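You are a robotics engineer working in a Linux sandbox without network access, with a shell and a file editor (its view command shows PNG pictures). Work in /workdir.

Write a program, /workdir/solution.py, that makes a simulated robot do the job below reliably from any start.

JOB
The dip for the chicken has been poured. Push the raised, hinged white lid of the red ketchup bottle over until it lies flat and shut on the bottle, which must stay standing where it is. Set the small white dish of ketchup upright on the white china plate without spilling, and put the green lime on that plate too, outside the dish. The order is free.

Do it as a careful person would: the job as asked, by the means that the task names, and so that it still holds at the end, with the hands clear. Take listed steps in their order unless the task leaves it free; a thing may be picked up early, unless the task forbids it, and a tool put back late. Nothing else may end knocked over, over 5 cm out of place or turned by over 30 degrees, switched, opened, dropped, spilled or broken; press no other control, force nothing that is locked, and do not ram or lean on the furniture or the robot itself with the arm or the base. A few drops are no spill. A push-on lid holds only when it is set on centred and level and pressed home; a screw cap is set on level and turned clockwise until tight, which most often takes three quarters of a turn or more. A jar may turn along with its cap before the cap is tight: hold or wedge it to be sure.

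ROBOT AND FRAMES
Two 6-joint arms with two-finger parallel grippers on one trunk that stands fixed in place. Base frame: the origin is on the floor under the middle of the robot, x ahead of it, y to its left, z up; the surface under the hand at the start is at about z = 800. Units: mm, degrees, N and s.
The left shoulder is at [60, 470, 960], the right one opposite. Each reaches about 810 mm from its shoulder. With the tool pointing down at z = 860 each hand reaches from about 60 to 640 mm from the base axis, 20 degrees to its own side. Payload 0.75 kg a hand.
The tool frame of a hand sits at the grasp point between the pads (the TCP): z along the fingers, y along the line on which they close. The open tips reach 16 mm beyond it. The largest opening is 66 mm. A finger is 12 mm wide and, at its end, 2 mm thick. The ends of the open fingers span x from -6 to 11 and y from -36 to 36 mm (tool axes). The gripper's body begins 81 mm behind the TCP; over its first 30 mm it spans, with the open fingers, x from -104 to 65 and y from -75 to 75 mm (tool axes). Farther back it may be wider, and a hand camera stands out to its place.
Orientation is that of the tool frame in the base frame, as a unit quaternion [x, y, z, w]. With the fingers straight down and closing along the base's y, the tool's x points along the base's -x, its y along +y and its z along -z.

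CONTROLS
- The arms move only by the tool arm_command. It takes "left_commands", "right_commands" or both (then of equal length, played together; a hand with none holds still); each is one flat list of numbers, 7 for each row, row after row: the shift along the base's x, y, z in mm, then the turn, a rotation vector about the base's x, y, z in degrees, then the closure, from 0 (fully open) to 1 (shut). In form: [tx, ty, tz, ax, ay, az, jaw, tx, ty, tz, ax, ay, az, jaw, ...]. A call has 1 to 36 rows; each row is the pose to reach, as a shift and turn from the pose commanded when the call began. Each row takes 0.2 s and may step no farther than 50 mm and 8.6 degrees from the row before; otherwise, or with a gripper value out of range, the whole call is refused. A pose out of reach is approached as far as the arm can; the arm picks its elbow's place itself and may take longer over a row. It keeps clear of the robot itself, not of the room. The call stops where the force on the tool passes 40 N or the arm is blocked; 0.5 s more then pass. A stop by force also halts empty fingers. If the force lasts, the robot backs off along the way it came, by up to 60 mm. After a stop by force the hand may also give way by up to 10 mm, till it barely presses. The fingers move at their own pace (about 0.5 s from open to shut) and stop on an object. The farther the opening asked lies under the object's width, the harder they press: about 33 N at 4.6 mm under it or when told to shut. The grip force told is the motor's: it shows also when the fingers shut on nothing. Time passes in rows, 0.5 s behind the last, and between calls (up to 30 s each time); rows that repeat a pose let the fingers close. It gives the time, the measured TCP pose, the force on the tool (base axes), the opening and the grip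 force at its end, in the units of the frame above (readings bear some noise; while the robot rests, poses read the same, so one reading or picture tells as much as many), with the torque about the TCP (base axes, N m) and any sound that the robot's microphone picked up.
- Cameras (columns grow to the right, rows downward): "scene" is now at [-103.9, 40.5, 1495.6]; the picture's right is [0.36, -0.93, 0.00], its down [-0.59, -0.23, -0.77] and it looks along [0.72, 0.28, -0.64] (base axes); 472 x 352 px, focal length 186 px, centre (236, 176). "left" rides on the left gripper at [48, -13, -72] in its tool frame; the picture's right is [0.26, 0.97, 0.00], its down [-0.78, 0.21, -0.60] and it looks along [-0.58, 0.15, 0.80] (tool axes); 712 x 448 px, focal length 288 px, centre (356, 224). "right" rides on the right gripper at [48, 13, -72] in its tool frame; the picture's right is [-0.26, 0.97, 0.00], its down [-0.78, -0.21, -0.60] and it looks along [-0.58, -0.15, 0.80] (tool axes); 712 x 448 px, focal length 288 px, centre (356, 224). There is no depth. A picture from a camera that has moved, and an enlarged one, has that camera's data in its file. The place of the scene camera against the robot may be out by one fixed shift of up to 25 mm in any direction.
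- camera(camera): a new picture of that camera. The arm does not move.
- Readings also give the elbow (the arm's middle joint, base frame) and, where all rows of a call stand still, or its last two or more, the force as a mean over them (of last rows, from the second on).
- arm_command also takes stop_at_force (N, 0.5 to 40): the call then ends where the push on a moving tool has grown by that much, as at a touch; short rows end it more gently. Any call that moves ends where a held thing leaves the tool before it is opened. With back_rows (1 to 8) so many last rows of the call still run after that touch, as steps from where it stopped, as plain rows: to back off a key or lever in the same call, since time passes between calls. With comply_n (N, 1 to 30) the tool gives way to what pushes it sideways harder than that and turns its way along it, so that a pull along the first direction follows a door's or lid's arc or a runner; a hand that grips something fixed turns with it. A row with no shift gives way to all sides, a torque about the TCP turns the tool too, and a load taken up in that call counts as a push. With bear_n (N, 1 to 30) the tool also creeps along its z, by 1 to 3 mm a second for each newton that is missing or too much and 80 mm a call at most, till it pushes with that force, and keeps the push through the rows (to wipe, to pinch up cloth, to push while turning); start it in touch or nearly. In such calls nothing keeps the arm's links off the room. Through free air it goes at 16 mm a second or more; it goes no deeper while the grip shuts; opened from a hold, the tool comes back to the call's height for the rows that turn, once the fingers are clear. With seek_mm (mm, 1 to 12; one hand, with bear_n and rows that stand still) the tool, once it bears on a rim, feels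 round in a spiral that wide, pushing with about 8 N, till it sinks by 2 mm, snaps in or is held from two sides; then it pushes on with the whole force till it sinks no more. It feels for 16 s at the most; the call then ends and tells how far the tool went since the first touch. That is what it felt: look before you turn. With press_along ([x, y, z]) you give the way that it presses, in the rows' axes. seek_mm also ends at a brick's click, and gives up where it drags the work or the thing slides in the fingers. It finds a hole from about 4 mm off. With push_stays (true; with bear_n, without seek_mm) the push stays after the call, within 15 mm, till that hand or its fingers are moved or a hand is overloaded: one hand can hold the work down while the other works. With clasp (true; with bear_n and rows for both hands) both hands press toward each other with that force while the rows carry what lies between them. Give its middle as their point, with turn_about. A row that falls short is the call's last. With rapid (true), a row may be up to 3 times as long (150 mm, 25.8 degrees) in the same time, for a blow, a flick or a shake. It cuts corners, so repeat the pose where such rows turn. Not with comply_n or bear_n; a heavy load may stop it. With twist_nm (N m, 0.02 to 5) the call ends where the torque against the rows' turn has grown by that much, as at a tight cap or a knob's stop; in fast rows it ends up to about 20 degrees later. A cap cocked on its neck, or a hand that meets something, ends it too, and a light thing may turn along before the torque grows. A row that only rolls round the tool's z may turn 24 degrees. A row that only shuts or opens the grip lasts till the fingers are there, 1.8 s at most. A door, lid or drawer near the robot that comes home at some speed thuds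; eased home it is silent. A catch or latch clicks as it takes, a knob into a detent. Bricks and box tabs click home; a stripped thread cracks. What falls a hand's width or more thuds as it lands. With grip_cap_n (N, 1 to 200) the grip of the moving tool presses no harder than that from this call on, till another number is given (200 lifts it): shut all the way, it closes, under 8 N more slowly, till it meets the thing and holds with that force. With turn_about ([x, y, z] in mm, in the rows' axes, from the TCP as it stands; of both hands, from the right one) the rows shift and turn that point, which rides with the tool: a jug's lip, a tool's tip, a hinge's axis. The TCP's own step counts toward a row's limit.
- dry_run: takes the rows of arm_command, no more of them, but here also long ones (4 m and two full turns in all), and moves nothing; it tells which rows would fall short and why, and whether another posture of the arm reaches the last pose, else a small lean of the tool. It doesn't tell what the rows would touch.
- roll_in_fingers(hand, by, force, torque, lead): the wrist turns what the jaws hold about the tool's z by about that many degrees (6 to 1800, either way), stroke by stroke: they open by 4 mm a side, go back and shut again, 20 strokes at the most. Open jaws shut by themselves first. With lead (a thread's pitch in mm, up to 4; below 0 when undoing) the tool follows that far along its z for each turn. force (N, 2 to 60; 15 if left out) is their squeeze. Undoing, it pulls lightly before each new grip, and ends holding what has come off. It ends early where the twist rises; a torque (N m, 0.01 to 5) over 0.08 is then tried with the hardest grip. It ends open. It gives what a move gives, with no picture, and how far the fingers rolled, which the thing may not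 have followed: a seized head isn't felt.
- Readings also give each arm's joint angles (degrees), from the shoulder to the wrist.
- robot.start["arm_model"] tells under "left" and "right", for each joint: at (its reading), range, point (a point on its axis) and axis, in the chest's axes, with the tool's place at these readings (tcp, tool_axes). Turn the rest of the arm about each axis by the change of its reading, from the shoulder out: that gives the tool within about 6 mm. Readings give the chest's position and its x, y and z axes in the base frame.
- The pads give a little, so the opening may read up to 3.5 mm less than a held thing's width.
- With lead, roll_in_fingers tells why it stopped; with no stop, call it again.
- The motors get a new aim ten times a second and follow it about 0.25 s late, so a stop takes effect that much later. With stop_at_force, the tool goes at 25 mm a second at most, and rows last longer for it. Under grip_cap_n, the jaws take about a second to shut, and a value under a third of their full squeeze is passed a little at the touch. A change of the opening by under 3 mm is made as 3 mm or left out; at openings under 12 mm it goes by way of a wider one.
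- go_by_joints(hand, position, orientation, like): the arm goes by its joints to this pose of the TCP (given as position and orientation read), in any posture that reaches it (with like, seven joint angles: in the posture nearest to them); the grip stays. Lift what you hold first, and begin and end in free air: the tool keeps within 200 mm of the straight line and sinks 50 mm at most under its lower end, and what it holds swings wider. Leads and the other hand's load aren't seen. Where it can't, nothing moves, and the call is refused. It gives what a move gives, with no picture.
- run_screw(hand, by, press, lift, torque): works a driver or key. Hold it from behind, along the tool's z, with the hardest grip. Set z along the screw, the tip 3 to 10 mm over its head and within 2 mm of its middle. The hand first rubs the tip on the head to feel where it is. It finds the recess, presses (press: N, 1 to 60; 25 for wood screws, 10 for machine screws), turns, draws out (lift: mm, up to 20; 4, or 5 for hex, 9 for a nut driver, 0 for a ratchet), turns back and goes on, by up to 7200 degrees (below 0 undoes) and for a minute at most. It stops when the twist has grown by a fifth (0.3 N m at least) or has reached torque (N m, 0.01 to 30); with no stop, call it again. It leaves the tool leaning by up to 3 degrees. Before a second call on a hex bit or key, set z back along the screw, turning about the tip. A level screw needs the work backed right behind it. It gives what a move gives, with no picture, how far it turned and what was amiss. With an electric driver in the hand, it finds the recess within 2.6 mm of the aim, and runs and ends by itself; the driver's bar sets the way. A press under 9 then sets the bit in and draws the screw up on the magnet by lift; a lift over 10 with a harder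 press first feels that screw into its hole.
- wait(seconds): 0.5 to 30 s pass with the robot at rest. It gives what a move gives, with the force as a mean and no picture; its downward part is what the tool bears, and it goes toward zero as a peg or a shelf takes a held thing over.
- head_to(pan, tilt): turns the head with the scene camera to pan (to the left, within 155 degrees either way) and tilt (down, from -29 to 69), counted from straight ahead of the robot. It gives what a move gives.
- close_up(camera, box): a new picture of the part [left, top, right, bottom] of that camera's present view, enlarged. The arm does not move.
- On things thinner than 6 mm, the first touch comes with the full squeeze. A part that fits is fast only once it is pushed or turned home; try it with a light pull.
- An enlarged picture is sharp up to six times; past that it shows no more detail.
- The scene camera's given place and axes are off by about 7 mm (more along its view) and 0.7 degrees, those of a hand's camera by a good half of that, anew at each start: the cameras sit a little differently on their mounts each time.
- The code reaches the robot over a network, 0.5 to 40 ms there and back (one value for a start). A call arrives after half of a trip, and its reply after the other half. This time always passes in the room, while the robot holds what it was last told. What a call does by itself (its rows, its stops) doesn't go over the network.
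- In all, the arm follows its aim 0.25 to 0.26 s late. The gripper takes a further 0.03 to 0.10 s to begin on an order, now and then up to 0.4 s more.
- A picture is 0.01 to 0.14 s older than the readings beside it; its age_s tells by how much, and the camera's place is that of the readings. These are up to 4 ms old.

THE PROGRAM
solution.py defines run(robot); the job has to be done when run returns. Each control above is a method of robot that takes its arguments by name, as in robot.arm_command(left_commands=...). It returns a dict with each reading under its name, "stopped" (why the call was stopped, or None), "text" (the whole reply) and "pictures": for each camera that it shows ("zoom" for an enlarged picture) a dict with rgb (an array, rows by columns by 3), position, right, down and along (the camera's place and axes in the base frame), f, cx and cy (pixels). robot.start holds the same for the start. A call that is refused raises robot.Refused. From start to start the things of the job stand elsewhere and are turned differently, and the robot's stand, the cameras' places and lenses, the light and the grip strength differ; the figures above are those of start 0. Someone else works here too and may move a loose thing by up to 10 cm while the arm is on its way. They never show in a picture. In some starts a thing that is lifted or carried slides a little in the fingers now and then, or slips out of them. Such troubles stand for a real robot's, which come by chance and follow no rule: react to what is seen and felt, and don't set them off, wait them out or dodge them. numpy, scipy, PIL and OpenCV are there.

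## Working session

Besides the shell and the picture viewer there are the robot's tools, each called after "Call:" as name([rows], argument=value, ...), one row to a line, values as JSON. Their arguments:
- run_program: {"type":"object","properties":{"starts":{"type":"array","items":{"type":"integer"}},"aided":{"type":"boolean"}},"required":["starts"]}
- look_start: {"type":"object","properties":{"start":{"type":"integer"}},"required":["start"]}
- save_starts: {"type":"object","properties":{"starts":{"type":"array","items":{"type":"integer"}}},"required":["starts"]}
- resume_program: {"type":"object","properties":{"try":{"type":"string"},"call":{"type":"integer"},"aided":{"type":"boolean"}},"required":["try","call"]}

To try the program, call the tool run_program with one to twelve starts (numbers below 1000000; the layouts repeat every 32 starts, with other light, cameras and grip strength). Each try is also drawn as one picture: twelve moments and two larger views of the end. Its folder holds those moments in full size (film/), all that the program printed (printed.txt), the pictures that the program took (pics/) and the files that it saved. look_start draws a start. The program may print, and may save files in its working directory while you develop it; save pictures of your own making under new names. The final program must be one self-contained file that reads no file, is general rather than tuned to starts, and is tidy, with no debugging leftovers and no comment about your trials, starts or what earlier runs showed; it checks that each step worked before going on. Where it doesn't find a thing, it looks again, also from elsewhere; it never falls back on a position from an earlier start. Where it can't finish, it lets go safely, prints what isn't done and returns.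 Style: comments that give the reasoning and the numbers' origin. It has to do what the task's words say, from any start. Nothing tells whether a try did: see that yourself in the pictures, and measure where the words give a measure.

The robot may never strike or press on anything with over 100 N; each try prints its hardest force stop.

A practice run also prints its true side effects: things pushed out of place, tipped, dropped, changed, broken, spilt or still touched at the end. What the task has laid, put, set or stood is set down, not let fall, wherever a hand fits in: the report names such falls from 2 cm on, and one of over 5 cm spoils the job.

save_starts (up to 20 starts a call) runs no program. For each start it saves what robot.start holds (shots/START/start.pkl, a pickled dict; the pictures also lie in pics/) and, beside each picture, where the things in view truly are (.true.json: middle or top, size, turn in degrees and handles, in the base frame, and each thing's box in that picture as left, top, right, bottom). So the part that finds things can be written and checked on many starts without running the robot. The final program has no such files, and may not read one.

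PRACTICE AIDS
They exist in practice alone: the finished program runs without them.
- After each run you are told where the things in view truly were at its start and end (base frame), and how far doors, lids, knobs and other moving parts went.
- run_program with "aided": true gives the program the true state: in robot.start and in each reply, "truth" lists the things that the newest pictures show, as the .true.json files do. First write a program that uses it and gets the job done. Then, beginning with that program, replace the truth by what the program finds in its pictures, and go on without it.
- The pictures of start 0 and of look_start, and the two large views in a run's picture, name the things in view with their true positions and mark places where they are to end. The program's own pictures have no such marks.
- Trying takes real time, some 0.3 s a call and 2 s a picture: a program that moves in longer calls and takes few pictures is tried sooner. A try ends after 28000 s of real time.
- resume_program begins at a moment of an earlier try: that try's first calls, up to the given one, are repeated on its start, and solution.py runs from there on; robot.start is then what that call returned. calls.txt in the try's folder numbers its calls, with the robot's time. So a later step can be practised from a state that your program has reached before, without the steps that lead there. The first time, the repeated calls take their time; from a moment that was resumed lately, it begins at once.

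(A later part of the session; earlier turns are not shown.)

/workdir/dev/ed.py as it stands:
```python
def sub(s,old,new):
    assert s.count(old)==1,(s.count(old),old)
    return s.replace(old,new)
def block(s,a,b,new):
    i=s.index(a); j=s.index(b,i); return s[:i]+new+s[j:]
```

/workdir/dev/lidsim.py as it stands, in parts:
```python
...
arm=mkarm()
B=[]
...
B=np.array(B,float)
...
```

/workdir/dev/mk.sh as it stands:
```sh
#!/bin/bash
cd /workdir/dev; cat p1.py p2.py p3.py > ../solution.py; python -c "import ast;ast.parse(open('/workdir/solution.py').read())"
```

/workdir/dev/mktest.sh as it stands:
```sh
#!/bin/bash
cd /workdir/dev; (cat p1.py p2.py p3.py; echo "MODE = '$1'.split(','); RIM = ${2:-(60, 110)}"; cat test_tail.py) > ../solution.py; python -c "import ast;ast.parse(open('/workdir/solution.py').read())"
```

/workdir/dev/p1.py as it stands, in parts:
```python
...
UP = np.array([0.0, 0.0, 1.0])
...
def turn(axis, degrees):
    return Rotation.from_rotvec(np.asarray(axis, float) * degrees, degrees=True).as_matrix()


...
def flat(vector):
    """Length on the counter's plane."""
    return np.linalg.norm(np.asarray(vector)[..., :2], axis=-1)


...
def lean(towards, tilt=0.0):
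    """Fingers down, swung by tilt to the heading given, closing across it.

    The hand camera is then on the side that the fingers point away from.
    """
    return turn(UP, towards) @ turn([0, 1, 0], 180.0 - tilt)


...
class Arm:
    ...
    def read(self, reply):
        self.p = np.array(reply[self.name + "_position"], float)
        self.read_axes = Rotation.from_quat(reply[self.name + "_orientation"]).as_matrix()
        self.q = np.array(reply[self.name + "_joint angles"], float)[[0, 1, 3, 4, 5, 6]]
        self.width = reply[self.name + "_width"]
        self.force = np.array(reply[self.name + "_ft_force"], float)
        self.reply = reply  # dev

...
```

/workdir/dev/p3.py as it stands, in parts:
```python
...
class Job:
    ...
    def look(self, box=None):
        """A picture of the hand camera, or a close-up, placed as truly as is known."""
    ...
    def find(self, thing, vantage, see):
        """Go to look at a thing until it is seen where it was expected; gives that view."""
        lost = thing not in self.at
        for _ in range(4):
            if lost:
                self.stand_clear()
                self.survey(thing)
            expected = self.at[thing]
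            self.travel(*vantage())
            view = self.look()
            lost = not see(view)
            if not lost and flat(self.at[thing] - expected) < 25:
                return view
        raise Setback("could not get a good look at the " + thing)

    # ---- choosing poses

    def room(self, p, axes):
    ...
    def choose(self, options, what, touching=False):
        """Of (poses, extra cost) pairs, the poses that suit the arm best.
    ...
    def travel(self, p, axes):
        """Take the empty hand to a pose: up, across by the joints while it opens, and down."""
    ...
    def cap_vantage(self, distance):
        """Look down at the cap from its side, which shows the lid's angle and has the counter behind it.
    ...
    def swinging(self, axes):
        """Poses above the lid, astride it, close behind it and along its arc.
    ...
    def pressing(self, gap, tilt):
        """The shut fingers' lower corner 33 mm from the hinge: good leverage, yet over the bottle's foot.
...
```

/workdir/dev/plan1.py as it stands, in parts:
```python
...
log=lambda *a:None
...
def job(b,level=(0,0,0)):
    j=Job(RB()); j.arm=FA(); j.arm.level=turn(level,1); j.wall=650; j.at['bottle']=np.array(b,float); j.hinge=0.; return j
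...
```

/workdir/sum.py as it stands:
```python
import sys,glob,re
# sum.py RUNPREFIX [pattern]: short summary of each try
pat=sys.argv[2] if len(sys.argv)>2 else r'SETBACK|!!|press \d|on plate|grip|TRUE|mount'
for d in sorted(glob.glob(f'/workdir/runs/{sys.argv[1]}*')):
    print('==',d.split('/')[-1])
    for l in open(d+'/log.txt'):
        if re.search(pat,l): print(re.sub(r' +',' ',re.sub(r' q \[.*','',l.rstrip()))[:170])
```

Call:
run_program(starts=[27,10,13,48])

```text
start 27: the program ran to its end; ended at 101 s after 68 calls; force stops 0; side effects: none; picture: runs/023_start27/film.png
truly, at the start (base frame, mm): tomato ketchup bottle flip lid middle [481.0, -82.0, 1014.0], turned to 110.0 degrees (shut 0.0, open 150.0); dip dish middle [533.0, 314.0, 815.0], turned -139.0 degrees; serving plate middle [475.0, 104.0, 812.0], turned 93.0 degrees; lime middle [324.0, 197.0, 823.0], turned 171.0 degrees; middle burner knob middle [617.0, -630.0, 858.0], turned to -0.0 degrees (shut 0.0, open 170.0); fried drumstick middle [665.0, -562.0, 936.0], turned -90.0 degrees; tomato ketchup bottle middle [450.0, -82.0, 898.0], turned -90.0 degrees
truly, at the end (base frame, mm): tomato ketchup bottle flip lid middle [481.0, -82.0, 1014.0], turned to 110.0 degrees (shut 0.0, open 150.0); dip dish middle [500.0, 104.0, 821.0], turned 178.0 degrees; serving plate middle [475.0, 104.0, 812.0], turned 93.0 degrees; lime middle [431.0, 103.0, 836.0], turned -170.0 degrees; garlic bulb middle [590.0, 413.0, 826.0], turned -90.0 degrees; middle burner knob middle [617.0, -630.0, 858.0], turned to -0.0 degrees (shut 0.0, open 170.0); fried drumstick middle [665.0, -562.0, 936.0], turned -90.0 degrees; onion middle [640.0, 488.0, 839.0], turned -90.0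 degrees
truly, parts that move: tomato ketchup bottle flip lid turns from 0 (shut) to 150 (open) degrees: 110 at the start, 110 to 110 on the way, 110 at the end; middle burner knob turns from 0 (shut) to 170 (open) degrees: -0 at the start, -0 to -0 on the way, -0 at the end; top left unit drawer slides from 0 (shut) to 595 (open) mm: 0 at the start, 0 to 0 on the way, 0 at the end; left burner knob turns from 0 (shut) to 170 (open) degrees: -0 at the start, -0 to -0 on the way, -0 at the end; second left unit drawer slides from 0 (shut) to 595 (open) mm: 0 at the start, 0 to 0 on the way, 0 at the end
shut_lid: the arm cannot reach to look at the cap
shut_lid: the arm cannot reach to look at the cap
shut_lid: the arm cannot reach to look at the cap
shut_lid: the arm cannot reach to look at the cap
serve: the plate is not where it was
serve: the plate is not where it was
Not done: the bottle's lid is not shut

start 10: the program ran to its end; ended at 185 s after 108 calls; force stops 0; side effects: none; picture: runs/023_start10/film.png
truly, at the start (base frame, mm): tomato ketchup bottle flip lid middle [430.0, -101.0, 1014.0], turned to 110.0 degrees (shut 0.0, open 150.0); dip dish middle [351.0, 259.0, 815.0], turned 58.0 degrees; serving plate middle [430.0, 79.0, 812.0], turned -90.0 degrees; lime middle [263.0, 162.0, 823.0], turned -178.0 degrees; tomato ketchup bottle middle [400.0, -101.0, 898.0], turned -90.0 degrees
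truly, at the end (base frame, mm): tomato ketchup bottle flip lid middle [400.0, -101.0, 1000.0], turned to -0.0 degrees (shut 0.0, open 150.0); dip dish middle [457.0, 75.0, 821.0], turned 59.0 degrees; serving plate middle [430.0, 79.0, 812.0], turned -90.0 degrees; lime middle [389.0, 82.0, 832.0], turned 179.0 degrees; garlic bulb middle [540.0, 394.0, 826.0], turned -90.0 degrees; skimmer middle [624.0, -355.0, 1054.0], turned 136.0 degrees; onion middle [590.0, 469.0, 839.0], turned -90.0 degrees; left burner knob middle [575.0, -450.0, 858.0], turned to -0.0 degrees (shut 0.0, open 170.0); fried drumstick middle [615.0, -612.0, 936.0], turned -90.0 degrees; fried thigh middle [644.0, -545.0, 943.0], turned -90.0 degrees; long fried chicken piece middle [715.0, -436.0, 1072.0], turned -90.0 degrees
truly, parts that move: tomato ketchup bottle flip lid turns from 0 (shut) to 150 (open) degrees: 110 at the start, -0 to 110 on the way, -0 at the end; left burner knob turns from 0 (shut) to 170 (open) degrees: -0 at the start, -0 to -0 on the way, -0 at the end; top left unit drawer slides from 0 (shut) to 595 (open) mm: 0 at the start, 0 to 0 on the way, 0 at the end; red pressure pin slides from 0 (shut) to 7 (open) mm: -0 at the start, -0 to -0 on the way, -0 at the end; second left unit drawer slides from 0 (shut) to 595 (open) mm: 0 at the start, 0 to 0 on the way, 0 at the end
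serve: the plate is not where it was
serve: the plate is not where it was

start 13: the program ran to its end; ended at 167 s after 94 calls; force stops 0; side effects: none; picture: runs/023_start13/film.png
truly, at the start (base frame, mm): tomato ketchup bottle flip lid middle [381.0, -7.0, 1014.0], turned to 110.0 degrees (shut 0.0, open 150.0); dip dish middle [252.0, 406.0, 815.0], turned -168.0 degrees; serving plate middle [363.0, 183.0, 812.0], turned 89.0 degrees; lime middle [223.0, 286.0, 823.0], turned -84.0 degrees; skimmer middle [574.0, -305.0, 1054.0], turned 136.0 degrees; fried drumstick middle [565.0, -562.0, 936.0], turned -90.0 degrees; fried thigh middle [594.0, -495.0, 943.0], turned -90.0 degrees; left burner knob middle [525.0, -400.0, 858.0], turned to -0.0 degrees (shut 0.0, open 170.0); long fried chicken piece middle [665.0, -386.0, 1072.0], turned -90.0 degrees; mesh colander middle [609.0, -552.0, 945.0], turned -90.0 degrees; small fried chicken piece middle [642.0, -477.0, 944.0], turned -89.0 degrees; middle burner knob middle [517.0, -630.0, 858.0], turned to -0.0 degrees (shut 0.0, open 170.0); fried drumstick middle [631.0, -553.0, 938.0], turned -90.0 degrees; fried thigh middle [615.0, -611.0, 938.0], turned -90.0 degrees; garlic bulb middle [490.0, 488.0, 826.0], turned -90.0 degrees; tomato ketchup bottle middle [350.0, -7.0, 898.0], turned -90.0 degrees
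truly, at the end (base frame, mm): tomato ketchup bottle flip lid middle [350.0, -7.0, 1000.0], turned to -0.0 degrees (shut 0.0, open 150.0); dip dish middle [392.0, 182.0, 822.0], turned -171.0 degrees; serving plate middle [363.0, 183.0, 812.0], turned 89.0 degrees; lime middle [322.0, 180.0, 832.0], turned -3.0 degrees; skimmer middle [574.0, -305.0, 1054.0], turned 136.0 degrees; garlic bulb middle [490.0, 488.0, 826.0], turned -90.0 degrees; fried drumstick middle [565.0, -562.0, 936.0], turned -90.0 degrees; fried thigh middle [594.0, -495.0, 943.0], turned -90.0 degrees; long fried chicken piece middle [665.0, -386.0, 1072.0], turned -90.0 degrees; left burner knob middle [525.0, -400.0, 858.0], turned to -0.0 degrees (shut 0.0, open 170.0); mesh colander middle [609.0, -552.0, 945.0], turned -90.0 degrees; onion middle [540.0, 563.0, 839.0], turned -90.0 degrees; small fried chicken piece middle [642.0, -477.0, 944.0], turned -89.0 degrees; fried drumstick middle [631.0, -553.0, 938.0], turned -90.0 degrees; middle burner knob middle [517.0, -630.0, 858.0], turned to -0.0 degrees (shut 0.0, open 170.0); fried thigh middle [615.0, -611.0, 938.0], turned -90.0 degrees
truly, parts that move: tomato ketchup bottle flip lid turns from 0 (shut) to 150 (open) degrees: 110 at the start, -0 to 110 on the way, -0 at the end; left burner knob turns from 0 (shut) to 170 (open) degrees: -0 at the start, -0 to -0 on the way, -0 at the end; middle burner knob turns from 0 (shut) to 170 (open) degrees: -0 at the start, -0 to -0 on the way, -0 at the end; red pressure pin slides from 0 (shut) to 7 (open) mm: -0 at the start, -0 to -0 on the way, -0 at the end
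serve: the plate is not where it was
serve: the plate is not where it was

start 48: the program ran to its end; ended at 183 s after 107 calls; force stops 0; side effects: none; picture: runs/023_start48/film.png
truly, at the start (base frame, mm): tomato ketchup bottle flip lid middle [381.0, -96.0, 1014.0], turned to 110.0 degrees (shut 0.0, open 150.0); dip dish middle [261.0, 276.0, 815.0], turned 64.0 degrees; serving plate middle [392.0, 98.0, 812.0], turned -87.0 degrees; lime middle [233.0, 100.0, 823.0], turned 84.0 degrees; skimmer middle [574.0, -355.0, 1054.0], turned 136.0 degrees; tomato ketchup bottle middle [350.0, -96.0, 898.0], turned -90.0 degrees; fried thigh middle [594.0, -545.0, 943.0], turned -90.0 degrees; fried drumstick middle [565.0, -612.0, 936.0], turned -90.0 degrees; left burner knob middle [525.0, -450.0, 858.0], turned to -0.0 degrees (shut 0.0, open 170.0); long fried chicken piece middle [665.0, -436.0, 1072.0], turned -90.0 degrees; mesh colander middle [609.0, -602.0, 945.0], turned -90.0 degrees; small fried chicken piece middle [642.0, -527.0, 944.0], turned -89.0 degrees; fried drumstick middle [631.0, -603.0, 938.0], turned -90.0 degrees; middle burner knob middle [517.0, -680.0, 858.0], turned to -0.0 degrees (shut 0.0, open 170.0); pressure cooker middle [664.0, -297.0, 993.0], turned -83.0 degrees; fried thigh middle [615.0, -661.0, 938.0], turned -90.0 degrees
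truly, at the end (base frame, mm): tomato ketchup bottle flip lid middle [350.0, -96.0, 1000.0], turned to -0.0 degrees (shut 0.0, open 150.0); dip dish middle [417.0, 89.0, 821.0], turned 38.0 degrees; serving plate middle [392.0, 98.0, 812.0], turned -87.0 degrees; lime middle [353.0, 110.0, 832.0], turned 174.0 degrees; skimmer middle [574.0, -355.0, 1054.0], turned 136.0 degrees; garlic bulb middle [490.0, 399.0, 826.0], turned -90.0 degrees; onion middle [540.0, 474.0, 839.0], turned -90.0 degrees; fried thigh middle [594.0, -545.0, 943.0], turned -90.0 degrees; fried drumstick middle [565.0, -612.0, 936.0], turned -90.0 degrees; long fried chicken piece middle [665.0, -436.0, 1072.0], turned -90.0 degrees; left burner knob middle [525.0, -450.0, 858.0], turned to -0.0 degrees (shut 0.0, open 170.0); mesh colander middle [609.0, -602.0, 945.0], turned -90.0 degrees; small fried chicken piece middle [642.0, -527.0, 944.0], turned -89.0 degrees; fried drumstick middle [631.0, -603.0, 938.0], turned -90.0 degrees; middle burner knob middle [517.0, -680.0, 858.0], turned to -0.0 degrees (shut 0.0, open 170.0); pressure cooker middle [664.0, -297.0, 993.0], turned -83.0 degrees
truly, parts that move: tomato ketchup bottle flip lid turns from 0 (shut) to 150 (open) degrees: 110 at the start, -0 to 110 on the way, -0 at the end; left burner knob turns from 0 (shut) to 170 (open) degrees: -0 at the start, -0 to -0 on the way, -0 at the end; middle burner knob turns from 0 (shut) to 170 (open) degrees: -0 at the start, -0 to -0 on the way, -0 at the end; second left unit drawer slides from 0 (shut) to 595 (open) mm: 0 at the start, 0 to 0 on the way, 0 at the end
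serve: the plate is not where it was
serve: the plate is not where it was
```

```bash
cd /workdir; python sum.py 023 'INJECT|SETBACK|FAILED|^press|on plate'
```

```text
== 023_start10
INJECT bottle [440. -94. 800.] -> [ 473.1 -166.8 800. ] 60
see cap #5 [ 449.6 -129.3 810.1 -12.6 2.3 28.3 66.5] 64 136 searched FAILED
press 2 [0. 0. 0.] [ 387.2 -103. 1026.7] [ 5.1 -10.9 6.9]
press 2 [ 0.6 0.8 -0.3] [ 386.7 -102. 1026.6] [ 3.1 -6.3 7.3]
press 2 [ 0.2 1.5 -0.3] [ 386.5 -101.2 1026.4] [-0.4 3.5 7.6]
press 2 [ 0.1 2.1 -0.5] [ 386.5 -101. 1026.5] [-6.4 13.3 8. ]
press 2 [ 0.1 2.2 -0.4] [ 386.2 -101.2 1024.5] [-7. 17.9 8.9] heard: click
INJECT plate [431.7 70.6 802.7] -> [340.9 52.2 802.7] 110.0
SETBACK serve the plate is not where it was
dish on plate [25.4 -3.8 3.9] [-0.7 0.5 57.3]
dish on plate [25.5 -3.7 3.9] [-0.9 0.3 57.3]
INJECT plate [431.8 70.7 802.4] -> [360. 78.5 802.4] 54.99150682528543
SETBACK serve the plate is not where it was
lime on plate [-41.7 4.2 2.2] 69.75938927491838
dish on plate [27.5 -4.1 3.7] [-1.3 0.6 57.3]
== 023_start13
INJECT bottle [362. -4. 800.] -> [282.1 0.5 800. ] 53.89485429146001
press 2 [0. 0. 0.] [ 345. -2.8 1021.1] [ 2.6 -6.6 14.1]
press 2 [-0.4 0.4 -0.1] [ 343.8 -2.5 1020.7] [ 2.3 -7.1 19.7]
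press 2 [-1.3 0.6 -0.4] [ 343.1 -1.9 1018.7] [-3.9 3.9 15.6] heard: click
INJECT plate [366.2 182.4 801.7] -> [447.1 151.3 801.7] 110.0
SETBACK serve the plate is not where it was
dish on plate [26. -1.7 3.8] [-0.1 0.5 57.3]
dish on plate [26.2 -1.7 3.7] [-0.3 0.9 57.3]
INJECT plate [365.8 182.2 801.9] -> [298.1 186.2 801.9] 51.089981654383195
SETBACK serve the plate is not where it was
lime on plate [-41. 1.4 8.7] 71.59551801120523
dish on plate [30.4 -2.6 4. ] [-0.3 0.8 57.3]
== 023_start27
INJECT bottle [467. -82. 800.] -> [ 466.2 -162. 800. ] 60
SETBACK shut_lid the arm cannot reach to look at the cap
SETBACK shut_lid the arm cannot reach to look at the cap
SETBACK shut_lid the arm cannot reach to look at the cap
SETBACK shut_lid the arm cannot reach to look at the cap
INJECT plate [479.5 102.2 801.8] -> [557.6 158.3 801.8] 110.0
SETBACK serve the plate is not where it was
dish on plate [24.8 0.4 4.2] [-0.4 1.1 57.3]
dish on plate [24.8 0.3 4.3] [-0.3 1.2 57.3]
INJECT plate [479.2 102.3 801.7] -> [391.6 97.3 801.7] 69.54684837086681
SETBACK serve the plate is not where it was
lime on plate [-44.9 -1. 8. ] 69.93912280408787
dish on plate [25. 0.4 4.4] [ 0.2 1.2 57.3]
== 023_start48
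INJECT bottle [374. -97. 800.] -> [ 392.3 -174.9 800. ] 60
see cap #5 [ 123. -437.3 801. 1.1 1.3 63.8 107.4] 22 56 searched FAILED
press 2 [0. 0. 0.] [ 334.7 -101.4 1030.3] [ 8.9 -17.1 6. ]
press 2 [-0.1 0.1 -0.1] [ 334.4 -100.9 1029.9] [ 9.3 -18.5 11.8]
press 2 [-0.3 0.5 -0.3] [ 333. -100.1 1029.7] [-1.4 3.2 5.1]
press 2 [-1.3 1. -0.5] [ 332.5 -99.3 1029.7] [-8.8 14.1 3.7]
press 2 [-1.7 1.6 -0.5] [ 332.2 -99.9 1029.6] [-6.7 12.6 7.2]
press 3 [-1.9 1.2 -0.6] [ 333.5 -100.6 1029.2] [-3.6 3.9 16. ]
press 3 [-1. 0.7 -0.8] [ 332.8 -99.5 1029.1] [-10.7 16.7 13.8]
press 3 [-1.5 1.5 -0.9] [ 333. -100.3 1026.8] [-11.5 19.5 16.9] heard: click
INJECT plate [394.9 92.7 801.9] -> [390.4 174.6 801.9] 110.0
see plate #18 [384.7 186.6 798.5 -0.1 0.2] 2 11 searched FAILED
SETBACK serve the plate is not where it was
dish on plate [23.2 -6.1 4.1] [-1.4 0.8 57.3]
dish on plate [23.4 -6.2 3.9] [-1.6 1.1 57.3]
INJECT plate [394.6 92.9 802.3] -> [350. 176.7 802.3] 69.78102635883157
SETBACK serve the plate is not where it was
lime on plate [-40.8 9.1 2. ] 69.2551411253835
dish on plate [26.5 -7.1 4.7] [-1.2 0.6 57.3]
```

```bash
cd /workdir/dev; cat plan1.py | head -40
```

```text
from lidsim import *
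log=lambda *a:None
class FA(Arm):
    def __init__(s):
        s.name,s.side='left',1; s.shoulder=np.array([60,470,960.]); s.level=np.eye(3); s.width=66; s.opening=66; s.heard=''; s.aim=np.zeros(6); s.trace=[]
    def set(s,p,a): s.p,s.read_axes=p,s.level.T@a; s.q=s.joints_for(p,a,4)
    def move(s,*poses,step=22.,free=True):
        way=s.between(poses,step); Q=[s.joints_for(*w,leeway=4) for w in way]
        if any(q is None for q in Q): raise Setback('reach')
        s.trace+=[(w,q) for w,q in zip(way,Q)]; s.set(*poses[-1]); s.width=s.opening
    def send(s,*a,**k): pass
    def press(s,*a): pass
class RB: start={}
def job(b,level=(0,0,0)):
    j=Job(RB()); j.arm=FA(); j.arm.level=turn(level,1); j.wall=650; j.at['bottle']=np.array(b,float); j.hinge=0.; return j
if __name__=='__main__':
  rng=np.random.default_rng(0)
  for s in np.argsort(flat(B-arm.shoulder))[[0,1,4,6,7,10,13,19,21,25,27,29,30,31]]:
    j=job(B[s]+np.r_[rng.normal(0,4,2),0],np.r_[rng.normal(0,2.5,2),0]); a=j.arm; p=B[s]+[-20,200,160]; a.set(p,lean(a.towards(p))); out=[]
    try:
        for d in(205,):
            j.travel(*j.cap_vantage(d)); out.append(f"T{np.degrees(np.arccos(-a.axes[2,2])):.0f} h{bearing(a.axes[:,2]):.0f} q2={a.q[2]:.0f} room{j.room(a.p,a.axes):.0f}")
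        j.check_cap=lambda *a,**k:0; j.hinge=rng.normal(0,3); j.swing_lid(); out.append(f"swing T{np.degrees(np.arccos(-a.axes[2,2])):.0f} h{bearing(a.axes[:,2]):.0f}")
        j.travel(*j.cap_vantage(172)); j.see_cap=lambda v:True; j.look=lambda:0; j.press_lid(j.hover_over_lid()); out.append(f"press T{np.degrees(np.arccos(-a.axes[2,2])):.0f}"); j.hover_over_lid(); a.move((a.p+25*UP,a.axes)); j.stand_clear()
        Q=np.array([t[1] for t in a.trace]); out.append(f"min q2 {Q[:,2].min():.0f} q4 {Q[:,4].min():.0f} maxstep {abs(np.diff(Q,axis=0)).max():.0f} n{len(Q)} top{max(t[0][0][2] for t in a.trace):.0f}")
    except Setback as e: out.append('FAIL '+str(e))
    print(s,B[s,:2],' | '.join(out))
```

```bash
cd /workdir/dev; cat > plan3.py <<'EOF'
from plan1 import *
rng=np.random.default_rng(1)
order=np.argsort(flat(B-arm.shoulder))
print(np.unique(B[:,:2].round(),axis=0).tolist())
for s in order[-3:]:
    print(s,B[s,:2],round(flat(B[s]-arm.shoulder)))
    u=(B[s]-arm.shoulder)*[1,1,0]; u/=np.linalg.norm(u)
    for d in (0,15,30,45,60,80):
        ok=np.zeros(4,int)
        for k in range(8):
            j=job(B[s]+d*u,np.r_[rng.normal(0,2.5,2),0]); a=j.arm
            for i,f in enumerate([lambda:j.cap_vantage(205),lambda:j.cap_vantage(172),
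               lambda:j.choose([(j.swinging(lean(j.hinge - side * (90 - skew), tilt) @ turn(UP, 180)),0) for side, skew, tilt in product((1, -1), (0, 7, 14), (62, 68, 74))],'s',True),
               lambda:j.choose([([j.pressing(gap, tilt) for gap in (34, 16)], 0) for tilt in range(38, 60, 3)], "p", True)]):
                try: f(); ok[i]+=1
                except Setback: pass
        print('  ',d,ok)
EOF
python plan3.py
```

```text
[[350.0, -97.0], [350.0, -96.0], [350.0, -95.0], [350.0, -15.0], [350.0, -7.0], [350.0, 3.0], [350.0, 44.0], [400.0, -101.0], [400.0, -54.0], [400.0, -53.0], [400.0, -51.0], [400.0, -31.0], [400.0, 1.0], [400.0, 5.0], [400.0, 7.0], [400.0, 49.0], [400.0, 51.0], [400.0, 59.0], [408.0, -10.0], [409.0, -10.0], [450.0, -121.0], [450.0, -98.0], [450.0, -93.0], [450.0, -88.0], [450.0, -82.0], [450.0, -75.0], [450.0, -58.0], [450.0, -52.0], [450.0, -50.0], [450.0, -25.0], [450.0, 27.0]]
31 [450. -93.] 685Traceback (most recent call last):
  File "/workdir/dev/plan3.py", line 11, in <module>
    j=job(B[s]+d*u,np.r_[rng.normal(0,2.5,2),0]); a=j.arm
  File "/workdir/dev/plan1.py", line 15, in job
    j=Job(RB()); j.arm=FA(); j.arm.level=turn(level,1); j.wall=650; j.at['bottle']=np.array(b,float); j.hinge=0.; return j
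  File "<string>", line 1234, in __init__
KeyError: 'left_position'
```

```bash
cd /workdir/dev; ./mk.sh; python plan3.py
```

```text
[[350.0, -97.0], [350.0, -96.0], [350.0, -95.0], [350.0, -15.0], [350.0, -7.0], [350.0, 3.0], [350.0, 44.0], [400.0, -101.0], [400.0, -54.0], [400.0, -53.0], [400.0, -51.0], [400.0, -31.0], [400.0, 1.0], [400.0, 5.0], [400.0, 7.0], [400.0, 49.0], [400.0, 51.0], [400.0, 59.0], [408.0, -10.0], [409.0, -10.0], [450.0, -121.0], [450.0, -98.0], [450.0, -93.0], [450.0, -88.0], [450.0, -82.0], [450.0, -75.0], [450.0, -58.0], [450.0, -52.0], [450.0, -50.0], [450.0, -25.0], [450.0, 27.0]]
31 [450. -93.] 685
   0 [8 8 8 8]
   15 [8 8 8 8]
   30 [8 8 8 8]
   45 [8 8 6 8]
   60 [8 8 0 8]
   80 [8 4 0 3]
17 [450. -98.] 689
   0 [8 8 8 8]
   15 [8 8 8 8]
   30 [8 8 8 8]
   45 [8 8 0 8]
   60 [8 8 0 8]
   80 [8 2 0 0]
19 [ 450. -121.] 708
   0 [8 8 8 8]
   15 [8 8 8 8]
   30 [8 8 0 8]
   45 [8 8 0 7]
   60 [7 0 0 0]
   80 [2 0 0 0]
```

```bash
cd /workdir/dev; cat > plan3.py <<'EOF'
from plan1 import *
rng=np.random.default_rng(1)
order=np.argsort(flat(B-arm.shoulder))
s=order[-1]
u=(B[s]-arm.shoulder)*[1,1,0]; u/=np.linalg.norm(u)
for d in (10,15,20,25,30,35,40,45):
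    ok=np.zeros(4,int)
    for k in range(12):
        j=job(B[s]+d*u,np.r_[rng.normal(0,2.5,2),0]); a=j.arm; j.hinge=rng.normal(0,3)
        for i,(sk,ti) in enumerate([((0,7,14),(62,68,74)),((0,7,14,21),(62,68,74)),((0,7,14),(62,68,74,80)),((0,7,14,21),(62,68,74,80))]):
            try: j.choose([(j.swinging(lean(j.hinge - side * (90 - skew), tilt) @ turn(UP, 180)),0) for side, skew, tilt in product((1, -1), sk, ti)],'s',True); ok[i]+=1
            except Setback: pass
    print('  ',d,ok)
EOF
python plan3.py; cd ..; python - <<'EOF'
import glob,re,numpy as np
# radial error of the first hand-camera measurement of the cap, and of the one from above the swing
for d in sorted(glob.glob('runs/02[0-3]*')):
    L=open(d+'/log.txt').read()
    m=re.findall(r'see cap #\d+ \[\s*([-\d.]+)\s+([-\d.]+)[^\n]*',L)
    P=np.array(m,float)
    if len(P)<4: continue
    r=np.hypot(P[:,0]-60,P[:,1]-470)
    print(d[5:],r.round().astype(int), re.findall(r'choose swing the lid (\d+)',L))
EOF
```

```text
   10 [11 12 12 12]
   15 [12 12 12 12]
   20 [ 7 12 12 12]
   25 [ 6  8 11 12]
   30 [ 1  4 10 11]
   35 [ 1  4  5 10]
   40 [0 0 1 3]
   45 [0 0 0 0]
020_start20 [651 639 638 652 648 648] ['1']
020_start21 [554 549 552 556 552 553] ['1']
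020_start25 [545 544 534 532 547 545 546] ['1']
020_start28 [631 630 626 625 634 631 631] ['1']
020_start41 [573 567 563 577 574 574] ['1']
020_start54 [662 661 657 665 663 663] ['2']
020_start55 [631 622 623 633 631 631] ['1']
020_start58 [637 630 630 641 637 638] ['1']
020_start61 [635 626 624 638 633 634] ['1']
021_start100 [614 613 609 604 615 616 616] ['1']
021_start101 [656 654 652 662 658 659] ['2']
021_start102 [671 671 670 675 673 673] ['5']
021_start103 [598 598 588 600 598 597] ['1']
021_start104 [590 590 579 576 592 593 593] ['1']
021_start105 [571 567 564 576 574 574] ['1']
021_start106 [674 673 666 663 676 674 674] ['1']
021_start107 [630 625 622 634 631 631] ['1']
021_start108 [606 604 592 593 608 604 604] ['1']
021_start109 [564 560 556 566 565 564] ['1']
021_start110 [546 538 537 545 544 545] ['1']
021_start111 [599 594 593 602 598 598] ['1']
022_start1 [583 576 577 586 581 581] ['1']
022_start22 [663 660 657 666 665 664] ['2']
022_start27 [683 678 677 685 683 685 683] ['5']
022_start4 [616 609 604 617 617 617] ['1']
023_start10 [715 674 674 668 665 676 674 674] ['1']
023_start13 [566 560 559 556 563 563 563] ['1']
023_start48 [909 648 649 642 637 652 646 647] ['1']
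```

```bash
cd /workdir/dev; python - <<'EOF'
from ed import sub
s = open('p3.py').read()
s = sub(s, '''            self.travel(*vantage())
            view = self.look()
''', '''            try:
                self.travel(*vantage())
            except Setback:
                if lost:
                    raise
                lost = True     # a place that cannot be reached may be a wrong one
                continue
            view = self.look()
''')
open('p3.py', 'w').write(s)
EOF
./mktest.sh rim,bottle "(55, 115)"
```

```text
(no output)
```

Call:
run_program(starts=[27,9,14,51,57,7])

```text
start 27: the program ran to its end; ended at 326 s after 210 calls; force stops 0; side effects: dip dish was let fall 3 cm into its place; picture: runs/024_start27/film.png
truly, at the start (base frame, mm): tomato ketchup bottle flip lid middle [481.0, -82.0, 1014.0], turned to 110.0 degrees (shut 0.0, open 150.0); dip dish middle [533.0, 314.0, 815.0], turned -139.0 degrees; serving plate middle [475.0, 104.0, 812.0], turned 93.0 degrees; lime middle [324.0, 197.0, 823.0], turned 171.0 degrees; middle burner knob middle [617.0, -630.0, 858.0], turned to -0.0 degrees (shut 0.0, open 170.0); fried drumstick middle [665.0, -562.0, 936.0], turned -90.0 degrees; tomato ketchup bottle middle [450.0, -82.0, 898.0], turned -90.0 degrees
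truly, at the end (base frame, mm): tomato ketchup bottle flip lid middle [450.0, -82.0, 1000.0], turned to -0.0 degrees (shut 0.0, open 150.0); dip dish middle [508.0, 221.0, 825.0], turned -128.0 degrees; serving plate middle [475.0, 104.0, 812.0], turned 93.0 degrees; lime middle [454.0, 91.0, 827.0], turned -97.0 degrees; garlic bulb middle [590.0, 413.0, 826.0], turned -90.0 degrees; middle burner knob middle [617.0, -630.0, 858.0], turned to -0.0 degrees (shut 0.0, open 170.0); fried drumstick middle [665.0, -562.0, 936.0], turned -90.0 degrees; onion middle [640.0, 488.0, 839.0], turned -90.0 degrees
truly, parts that move: tomato ketchup bottle flip lid turns from 0 (shut) to 150 (open) degrees: 110 at the start, -0 to 110 on the way, -0 at the end; middle burner knob turns from 0 (shut) to 170 (open) degrees: -0 at the start, -0 to -0 on the way, -0 at the end; top left unit drawer slides from 0 (shut) to 595 (open) mm: 0 at the start, 0 to 0 on the way, 0 at the end; red pressure pin slides from 0 (shut) to 7 (open) mm: -0 at the start, -0 to -0 on the way, -0 at the end; left burner knob turns from 0 (shut) to 170 (open) degrees: -0 at the start, -0 to -0 on the way, -0 at the end; second left unit drawer slides from 0 (shut) to 595 (open) mm: 0 at the start, 0 to 0 on the way, 0 at the end
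serve: the dish has slipped out of the fingers
serve: the dish is not where it was
serve: the dish is not where it was
serve: the dish is not where it was
serve: the dish is not where it was
serve: the dish is not where it was
serve: the dish is not where it was
serve: the dish is not where it was
serve: the dish is not where it was
serve: the dish is not where it was
serve: the lime has slipped out of the fingers
serve: the dish is not where it was
serve: the dish is not where it was
serve: the dish is not where it was
serve: the dish is not where it was
serve: the dish is not where it was
serve: the dish is not where it was
serve: the dish is not where it was
serve: the dish is not where it was
serve: the dish is not where it was
serve: the dish is not where it was
Not done: the dish is not on the plate

start 9: the program ran to its end; ended at 159 s after 84 calls; force stops 0; side effects: dip dish was let fall 4 cm into its place; picture: runs/024_start9/film.png
truly, at the start (base frame, mm): tomato ketchup bottle flip lid middle [381.0, -15.0, 1014.0], turned to 110.0 degrees (shut 0.0, open 150.0); dip dish middle [331.0, 357.0, 815.0], turned 68.0 degrees; serving plate middle [284.0, 164.0, 812.0], turned -104.0 degrees; lime middle [233.0, 375.0, 823.0], turned -173.0 degrees; fried drumstick middle [565.0, -512.0, 936.0], turned -90.0 degrees; fried thigh middle [594.0, -445.0, 943.0], turned -90.0 degrees; skimmer middle [574.0, -255.0, 1054.0], turned 136.0 degrees; mesh colander middle [609.0, -502.0, 945.0], turned -90.0 degrees; middle burner knob middle [517.0, -580.0, 858.0], turned to -0.0 degrees (shut 0.0, open 170.0); left burner knob middle [525.0, -350.0, 858.0], turned to -0.0 degrees (shut 0.0, open 170.0); fried thigh middle [615.0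, -561.0, 938.0], turned -90.0 degrees; long fried chicken piece middle [665.0, -336.0, 1072.0], turned -90.0 degrees; fried drumstick middle [631.0, -503.0, 938.0], turned -90.0 degrees; small fried chicken piece middle [642.0, -427.0, 944.0], turned -89.0 degrees; tomato ketchup bottle middle [350.0, -15.0, 898.0], turned -90.0 degrees; garlic bulb middle [490.0, 480.0, 826.0], turned -90.0 degrees
truly, at the end (base frame, mm): tomato ketchup bottle flip lid middle [350.0, -15.0, 1000.0], turned to -0.0 degrees (shut 0.0, open 150.0); dip dish middle [286.0, 190.0, 821.0], turned 77.0 degrees; serving plate middle [284.0, 164.0, 812.0], turned -104.0 degrees; lime middle [280.0, 121.0, 832.0], turned -76.0 degrees; garlic bulb middle [490.0, 480.0, 826.0], turned -90.0 degrees; fried drumstick middle [565.0, -512.0, 936.0], turned -90.0 degrees; fried thigh middle [594.0, -445.0, 943.0], turned -90.0 degrees; skimmer middle [574.0, -255.0, 1054.0], turned 136.0 degrees; mesh colander middle [609.0, -502.0, 945.0], turned -90.0 degrees; middle burner knob middle [517.0, -580.0, 858.0], turned to -0.0 degrees (shut 0.0, open 170.0); onion middle [540.0, 555.0, 839.0], turned -90.0 degrees; left burner knob middle [525.0, -350.0, 858.0], turned to -0.0 degrees (shut 0.0, open 170.0); fried thigh middle [615.0, -561.0, 938.0], turned -90.0 degrees; long fried chicken piece middle [665.0, -336.0, 1072.0], turned -90.0 degrees; fried drumstick middle [631.0, -503.0, 938.0], turned -90.0 degrees; small fried chicken piece middle [642.0, -427.0, 944.0], turned -89.0 degrees
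truly, parts that move: tomato ketchup bottle flip lid turns from 0 (shut) to 150 (open) degrees: 110 at the start, -0 to 110 on the way, -0 at the end; middle burner knob turns from 0 (shut) to 170 (open) degrees: -0 at the start, -0 to -0 on the way, -0 at the end; left burner knob turns from 0 (shut) to 170 (open) degrees: -0 at the start, -0 to -0 on the way, -0 at the end
serve: the dish has slipped out of the fingers

start 14: the program ran to its end; ended at 186 s after 102 calls; force stops 0; side effects: none; picture: runs/024_start14/film.png
truly, at the start (base frame, mm): tomato ketchup bottle flip lid middle [431.0, 51.0, 1014.0], turned to 110.0 degrees (shut 0.0, open 150.0); dip dish middle [396.0, 424.0, 815.0], turned -179.0 degrees; serving plate middle [411.0, 226.0, 812.0], turned 83.0 degrees; lime middle [274.0, 467.0, 823.0], turned -158.0 degrees; fried drumstick middle [615.0, -512.0, 936.0], turned -90.0 degrees; fried thigh middle [644.0, -445.0, 943.0], turned -90.0 degrees; skimmer middle [624.0, -255.0, 1054.0], turned 136.0 degrees; middle burner knob middle [567.0, -580.0, 858.0], turned to -0.0 degrees (shut 0.0, open 170.0); mesh colander middle [659.0, -502.0, 945.0], turned -90.0 degrees; left burner knob middle [575.0, -350.0, 858.0], turned to -0.0 degrees (shut 0.0, open 170.0); fried thigh middle [665.0, -561.0, 938.0], turned -90.0 degrees; fried drumstick middle [681.0, -503.0, 938.0], turned -90.0 degrees; garlic bulb middle [540.0, 546.0, 826.0], turned -90.0 degrees; long fried chicken piece middle [715.0, -336.0, 1072.0], turned -90.0 degrees; small fried chicken piece middle [692.0, -427.0, 944.0], turned -89.0 degrees
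truly, at the end (base frame, mm): tomato ketchup bottle flip lid middle [400.0, 51.0, 1000.0], turned to -0.0 degrees (shut 0.0, open 150.0); dip dish middle [411.0, 254.0, 822.0], turned 177.0 degrees; serving plate middle [412.0, 225.0, 812.0], turned 84.0 degrees; lime middle [411.0, 184.0, 830.0], turned -78.0 degrees; fried drumstick middle [615.0, -512.0, 936.0], turned -90.0 degrees; garlic bulb middle [540.0, 546.0, 826.0], turned -90.0 degrees; fried thigh middle [644.0, -445.0, 943.0], turned -90.0 degrees; skimmer middle [624.0, -255.0, 1054.0], turned 136.0 degrees; middle burner knob middle [567.0, -580.0, 858.0], turned to -0.0 degrees (shut 0.0, open 170.0); tomato ketchup bottle middle [400.0, 51.0, 898.0], turned -90.0 degrees; mesh colander middle [659.0, -502.0, 945.0], turned -90.0 degrees; left burner knob middle [575.0, -350.0, 858.0], turned to -0.0 degrees (shut 0.0, open 170.0); fried thigh middle [665.0, -561.0, 938.0], turned -90.0 degrees; fried drumstick middle [681.0, -503.0, 938.0], turned -90.0 degrees; long fried chicken piece middle [715.0, -336.0, 1072.0], turned -90.0 degrees; small fried chicken piece middle [692.0, -427.0, 944.0], turned -89.0 degrees
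truly, parts that move: tomato ketchup bottle flip lid turns from 0 (shut) to 150 (open) degrees: 110 at the start, -0 to 110 on the way, -0 at the end; middle burner knob turns from 0 (shut) to 170 (open) degrees: -0 at the start, -0 to -0 on the way, -0 at the end; left burner knob turns from 0 (shut) to 170 (open) degrees: -0 at the start, -0 to -0 on the way, -0 at the end; top left unit drawer slides from 0 (shut) to 595 (open) mm: 0 at the start, 0 to 0 on the way, 0 at the end; second left unit drawer slides from 0 (shut) to 595 (open) mm: 0 at the start, 0 to 0 on the way, 0 at the end
serve: the dish has slipped out of the fingers
serve: the arm was stopped: stopped in row 4 (left hand): the held thing left the tool; the commanded pose is now the measured one
serve: the lime has slipped out of the fingers

start 51: the program ran to its end; ended at 208 s after 130 calls; force stops 0; side effects: dip dish was let fall 3 cm into its place; picture: runs/024_start51/film.png
truly, at the start (base frame, mm): tomato ketchup bottle flip lid middle [481.0, -121.0, 1014.0], turned to 110.0 degrees (shut 0.0, open 150.0); dip dish middle [392.0, 326.0, 815.0], turned -142.0 degrees; serving plate middle [441.0, 45.0, 812.0], turned 93.0 degrees; lime middle [413.0, 214.0, 823.0], turned 137.0 degrees; tomato ketchup bottle middle [450.0, -121.0, 898.0], turned -90.0 degrees
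truly, at the end (base frame, mm): tomato ketchup bottle flip lid middle [450.0, -121.0, 1000.0], turned to -0.0 degrees (shut 0.0, open 150.0); dip dish middle [438.0, 70.0, 821.0], turned -144.0 degrees; serving plate middle [441.0, 45.0, 812.0], turned 93.0 degrees; lime middle [453.0, 200.0, 821.0], turned 163.0 degrees; garlic bulb middle [590.0, 374.0, 826.0], turned -90.0 degrees; onion middle [640.0, 449.0, 839.0], turned -90.0 degrees; skimmer middle [674.0, -355.0, 1054.0], turned 136.0 degrees
truly, parts that move: tomato ketchup bottle flip lid turns from 0 (shut) to 150 (open) degrees: 110 at the start, -0 to 110 on the way, -0 at the end; top left unit drawer slides from 0 (shut) to 595 (open) mm: 0 at the start, 0 to 0 on the way, 0 at the end; left burner knob turns from 0 (shut) to 170 (open) degrees: -0 at the start, -0 to -0 on the way, -0 at the end; second left unit drawer slides from 0 (shut) to 595 (open) mm: 0 at the start, 0 to 0 on the way, 0 at the end
serve: the dish has slipped out of the fingers
serve: the lime has slipped out of the fingers
serve: the arm cannot reach to carry the lime
serve: the arm cannot reach to carry the lime
serve: the arm cannot reach to carry the lime
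serve: the arm cannot reach to carry the lime
serve: the arm cannot reach to carry the lime
serve: the arm cannot reach to carry the lime
serve: the arm cannot reach to carry the lime
serve: the arm cannot reach to carry the lime
serve: the arm cannot reach to carry the lime
serve: the arm cannot reach to carry the lime
serve: the arm cannot reach to carry the lime
serve: the arm cannot reach to carry the lime
serve: the arm cannot reach to carry the lime
serve: the arm cannot reach to carry the lime
serve: the arm cannot reach to carry the lime
serve: the arm cannot reach to carry the lime
serve: the arm cannot reach to carry the lime
serve: the arm cannot reach to carry the lime
serve: the arm cannot reach to carry the lime
Not done: the lime is not on the plate

start 57: the program ran to its end; ended at 139 s after 74 calls; force stops 0; side effects: dip dish was let fall 3 cm into its place; picture: runs/024_start57/film.png
truly, at the start (base frame, mm): tomato ketchup bottle flip lid middle [431.0, 59.0, 1014.0], turned to 110.0 degrees (shut 0.0, open 150.0); dip dish middle [434.0, 435.0, 815.0], turned 1.0 degrees; serving plate middle [430.0, 239.0, 812.0], turned -90.0 degrees; lime middle [277.0, 438.0, 823.0], turned 40.0 degrees; fried drumstick middle [615.0, -512.0, 936.0], turned -90.0 degrees; fried thigh middle [644.0, -445.0, 943.0], turned -90.0 degrees; skimmer middle [624.0, -255.0, 1054.0], turned 136.0 degrees; middle burner knob middle [567.0, -580.0, 858.0], turned to -0.0 degrees (shut 0.0, open 170.0); garlic bulb middle [540.0, 554.0, 826.0], turned -90.0 degrees; mesh colander middle [659.0, -502.0, 945.0], turned -90.0 degrees; left burner knob middle [575.0, -350.0, 858.0], turned to -0.0 degrees (shut 0.0, open 170.0); fried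 thigh middle [665.0, -561.0, 938.0], turned -90.0 degrees; fried drumstick middle [681.0, -503.0, 938.0], turned -90.0 degrees; long fried chicken piece middle [715.0, -336.0, 1072.0], turned -90.0 degrees; small fried chicken piece middle [692.0, -427.0, 944.0], turned -89.0 degrees; tomato ketchup bottle middle [400.0, 59.0, 898.0], turned -90.0 degrees
truly, at the end (base frame, mm): tomato ketchup bottle flip lid middle [400.0, 59.0, 1000.0], turned to -0.0 degrees (shut 0.0, open 150.0); dip dish middle [448.0, 249.0, 821.0], turned 2.0 degrees; serving plate middle [430.0, 239.0, 812.0], turned -90.0 degrees; lime middle [391.0, 281.0, 841.0], turned 47.0 degrees; fried drumstick middle [615.0, -512.0, 936.0], turned -90.0 degrees; garlic bulb middle [540.0, 554.0, 826.0], turned -90.0 degrees; fried thigh middle [644.0, -445.0, 943.0], turned -90.0 degrees; tomato ketchup bottle middle [400.0, 59.0, 898.0], turned -90.0 degrees; skimmer middle [624.0, -255.0, 1054.0], turned 136.0 degrees; middle burner knob middle [567.0, -580.0, 858.0], turned to -0.0 degrees (shut 0.0, open 170.0); mesh colander middle [659.0, -502.0, 945.0], turned -90.0 degrees; left burner knob middle [575.0, -350.0, 858.0], turned to -0.0 degrees (shut 0.0, open 170.0); fried thigh middle [665.0, -561.0, 938.0], turned -90.0 degrees; fried drumstick middle [681.0, -503.0, 938.0], turned -90.0 degrees; long fried chicken piece middle [715.0, -336.0, 1072.0], turned -90.0 degrees; small fried chicken piece middle [692.0, -427.0, 944.0], turned -89.0 degrees
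truly, parts that move: tomato ketchup bottle flip lid turns from 0 (shut) to 150 (open) degrees: 110 at the start, -0 to 110 on the way, -0 at the end; middle burner knob turns from 0 (shut) to 170 (open) degrees: -0 at the start, -0 to -0 on the way, -0 at the end; left burner knob turns from 0 (shut) to 170 (open) degrees: -0 at the start, -0 to -0 on the way, -0 at the end; top left unit drawer slides from 0 (shut) to 595 (open) mm: 0 at the start, 0 to 0 on the way, 0 at the end; second left unit drawer slides from 0 (shut) to 595 (open) mm: 0 at the start, 0 to 0 on the way, 0 at the end
serve: the dish has slipped out of the fingers
serve: the lime has slipped out of the fingers

start 7: the program ran to its end; ended at 171 s after 97 calls; force stops 0; side effects: none; picture: runs/024_start7/film.png
truly, at the start (base frame, mm): tomato ketchup bottle flip lid middle [481.0, 27.0, 1014.0], turned to 110.0 degrees (shut 0.0, open 150.0); dip dish middle [354.0, 429.0, 815.0], turned 64.0 degrees; serving plate middle [480.0, 207.0, 812.0], turned -90.0 degrees; lime middle [458.0, 386.0, 823.0], turned -119.0 degrees; tomato ketchup bottle middle [450.0, 27.0, 898.0], turned -90.0 degrees; skimmer middle [674.0, -355.0, 1054.0], turned 136.0 degrees; left burner knob middle [625.0, -450.0, 858.0], turned to -0.0 degrees (shut 0.0, open 170.0); fried drumstick middle [665.0, -612.0, 936.0], turned -90.0 degrees
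truly, at the end (base frame, mm): tomato ketchup bottle flip lid middle [450.0, 27.0, 1000.0], turned to -0.0 degrees (shut 0.0, open 150.0); dip dish middle [511.0, 200.0, 822.0], turned -20.0 degrees; serving plate middle [482.0, 205.0, 812.0], turned -90.0 degrees; lime middle [465.0, 245.0, 835.0], turned -106.0 degrees; garlic bulb middle [590.0, 522.0, 826.0], turned -90.0 degrees; skimmer middle [674.0, -355.0, 1054.0], turned 136.0 degrees; left burner knob middle [625.0, -450.0, 858.0], turned to -0.0 degrees (shut 0.0, open 170.0); fried drumstick middle [665.0, -612.0, 936.0], turned -90.0 degrees
truly, parts that move: tomato ketchup bottle flip lid turns from 0 (shut) to 150 (open) degrees: 110 at the start, -0 to 110 on the way, -0 at the end; left burner knob turns from 0 (shut) to 170 (open) degrees: -0 at the start, -0 to -0 on the way, -0 at the end; top left unit drawer slides from 0 (shut) to 595 (open) mm: 0 at the start, 0 to 0 on the way, 0 at the end; second left unit drawer slides from 0 (shut) to 595 (open) mm: 0 at the start, 0 to 0 on the way, 0 at the end
serve: the arm was stopped: stopped in row 17 (left hand): the held thing left the tool; the commanded pose is now the measured one
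serve: the dish has slipped out of the fingers
serve: the lime has slipped out of the fingers
```

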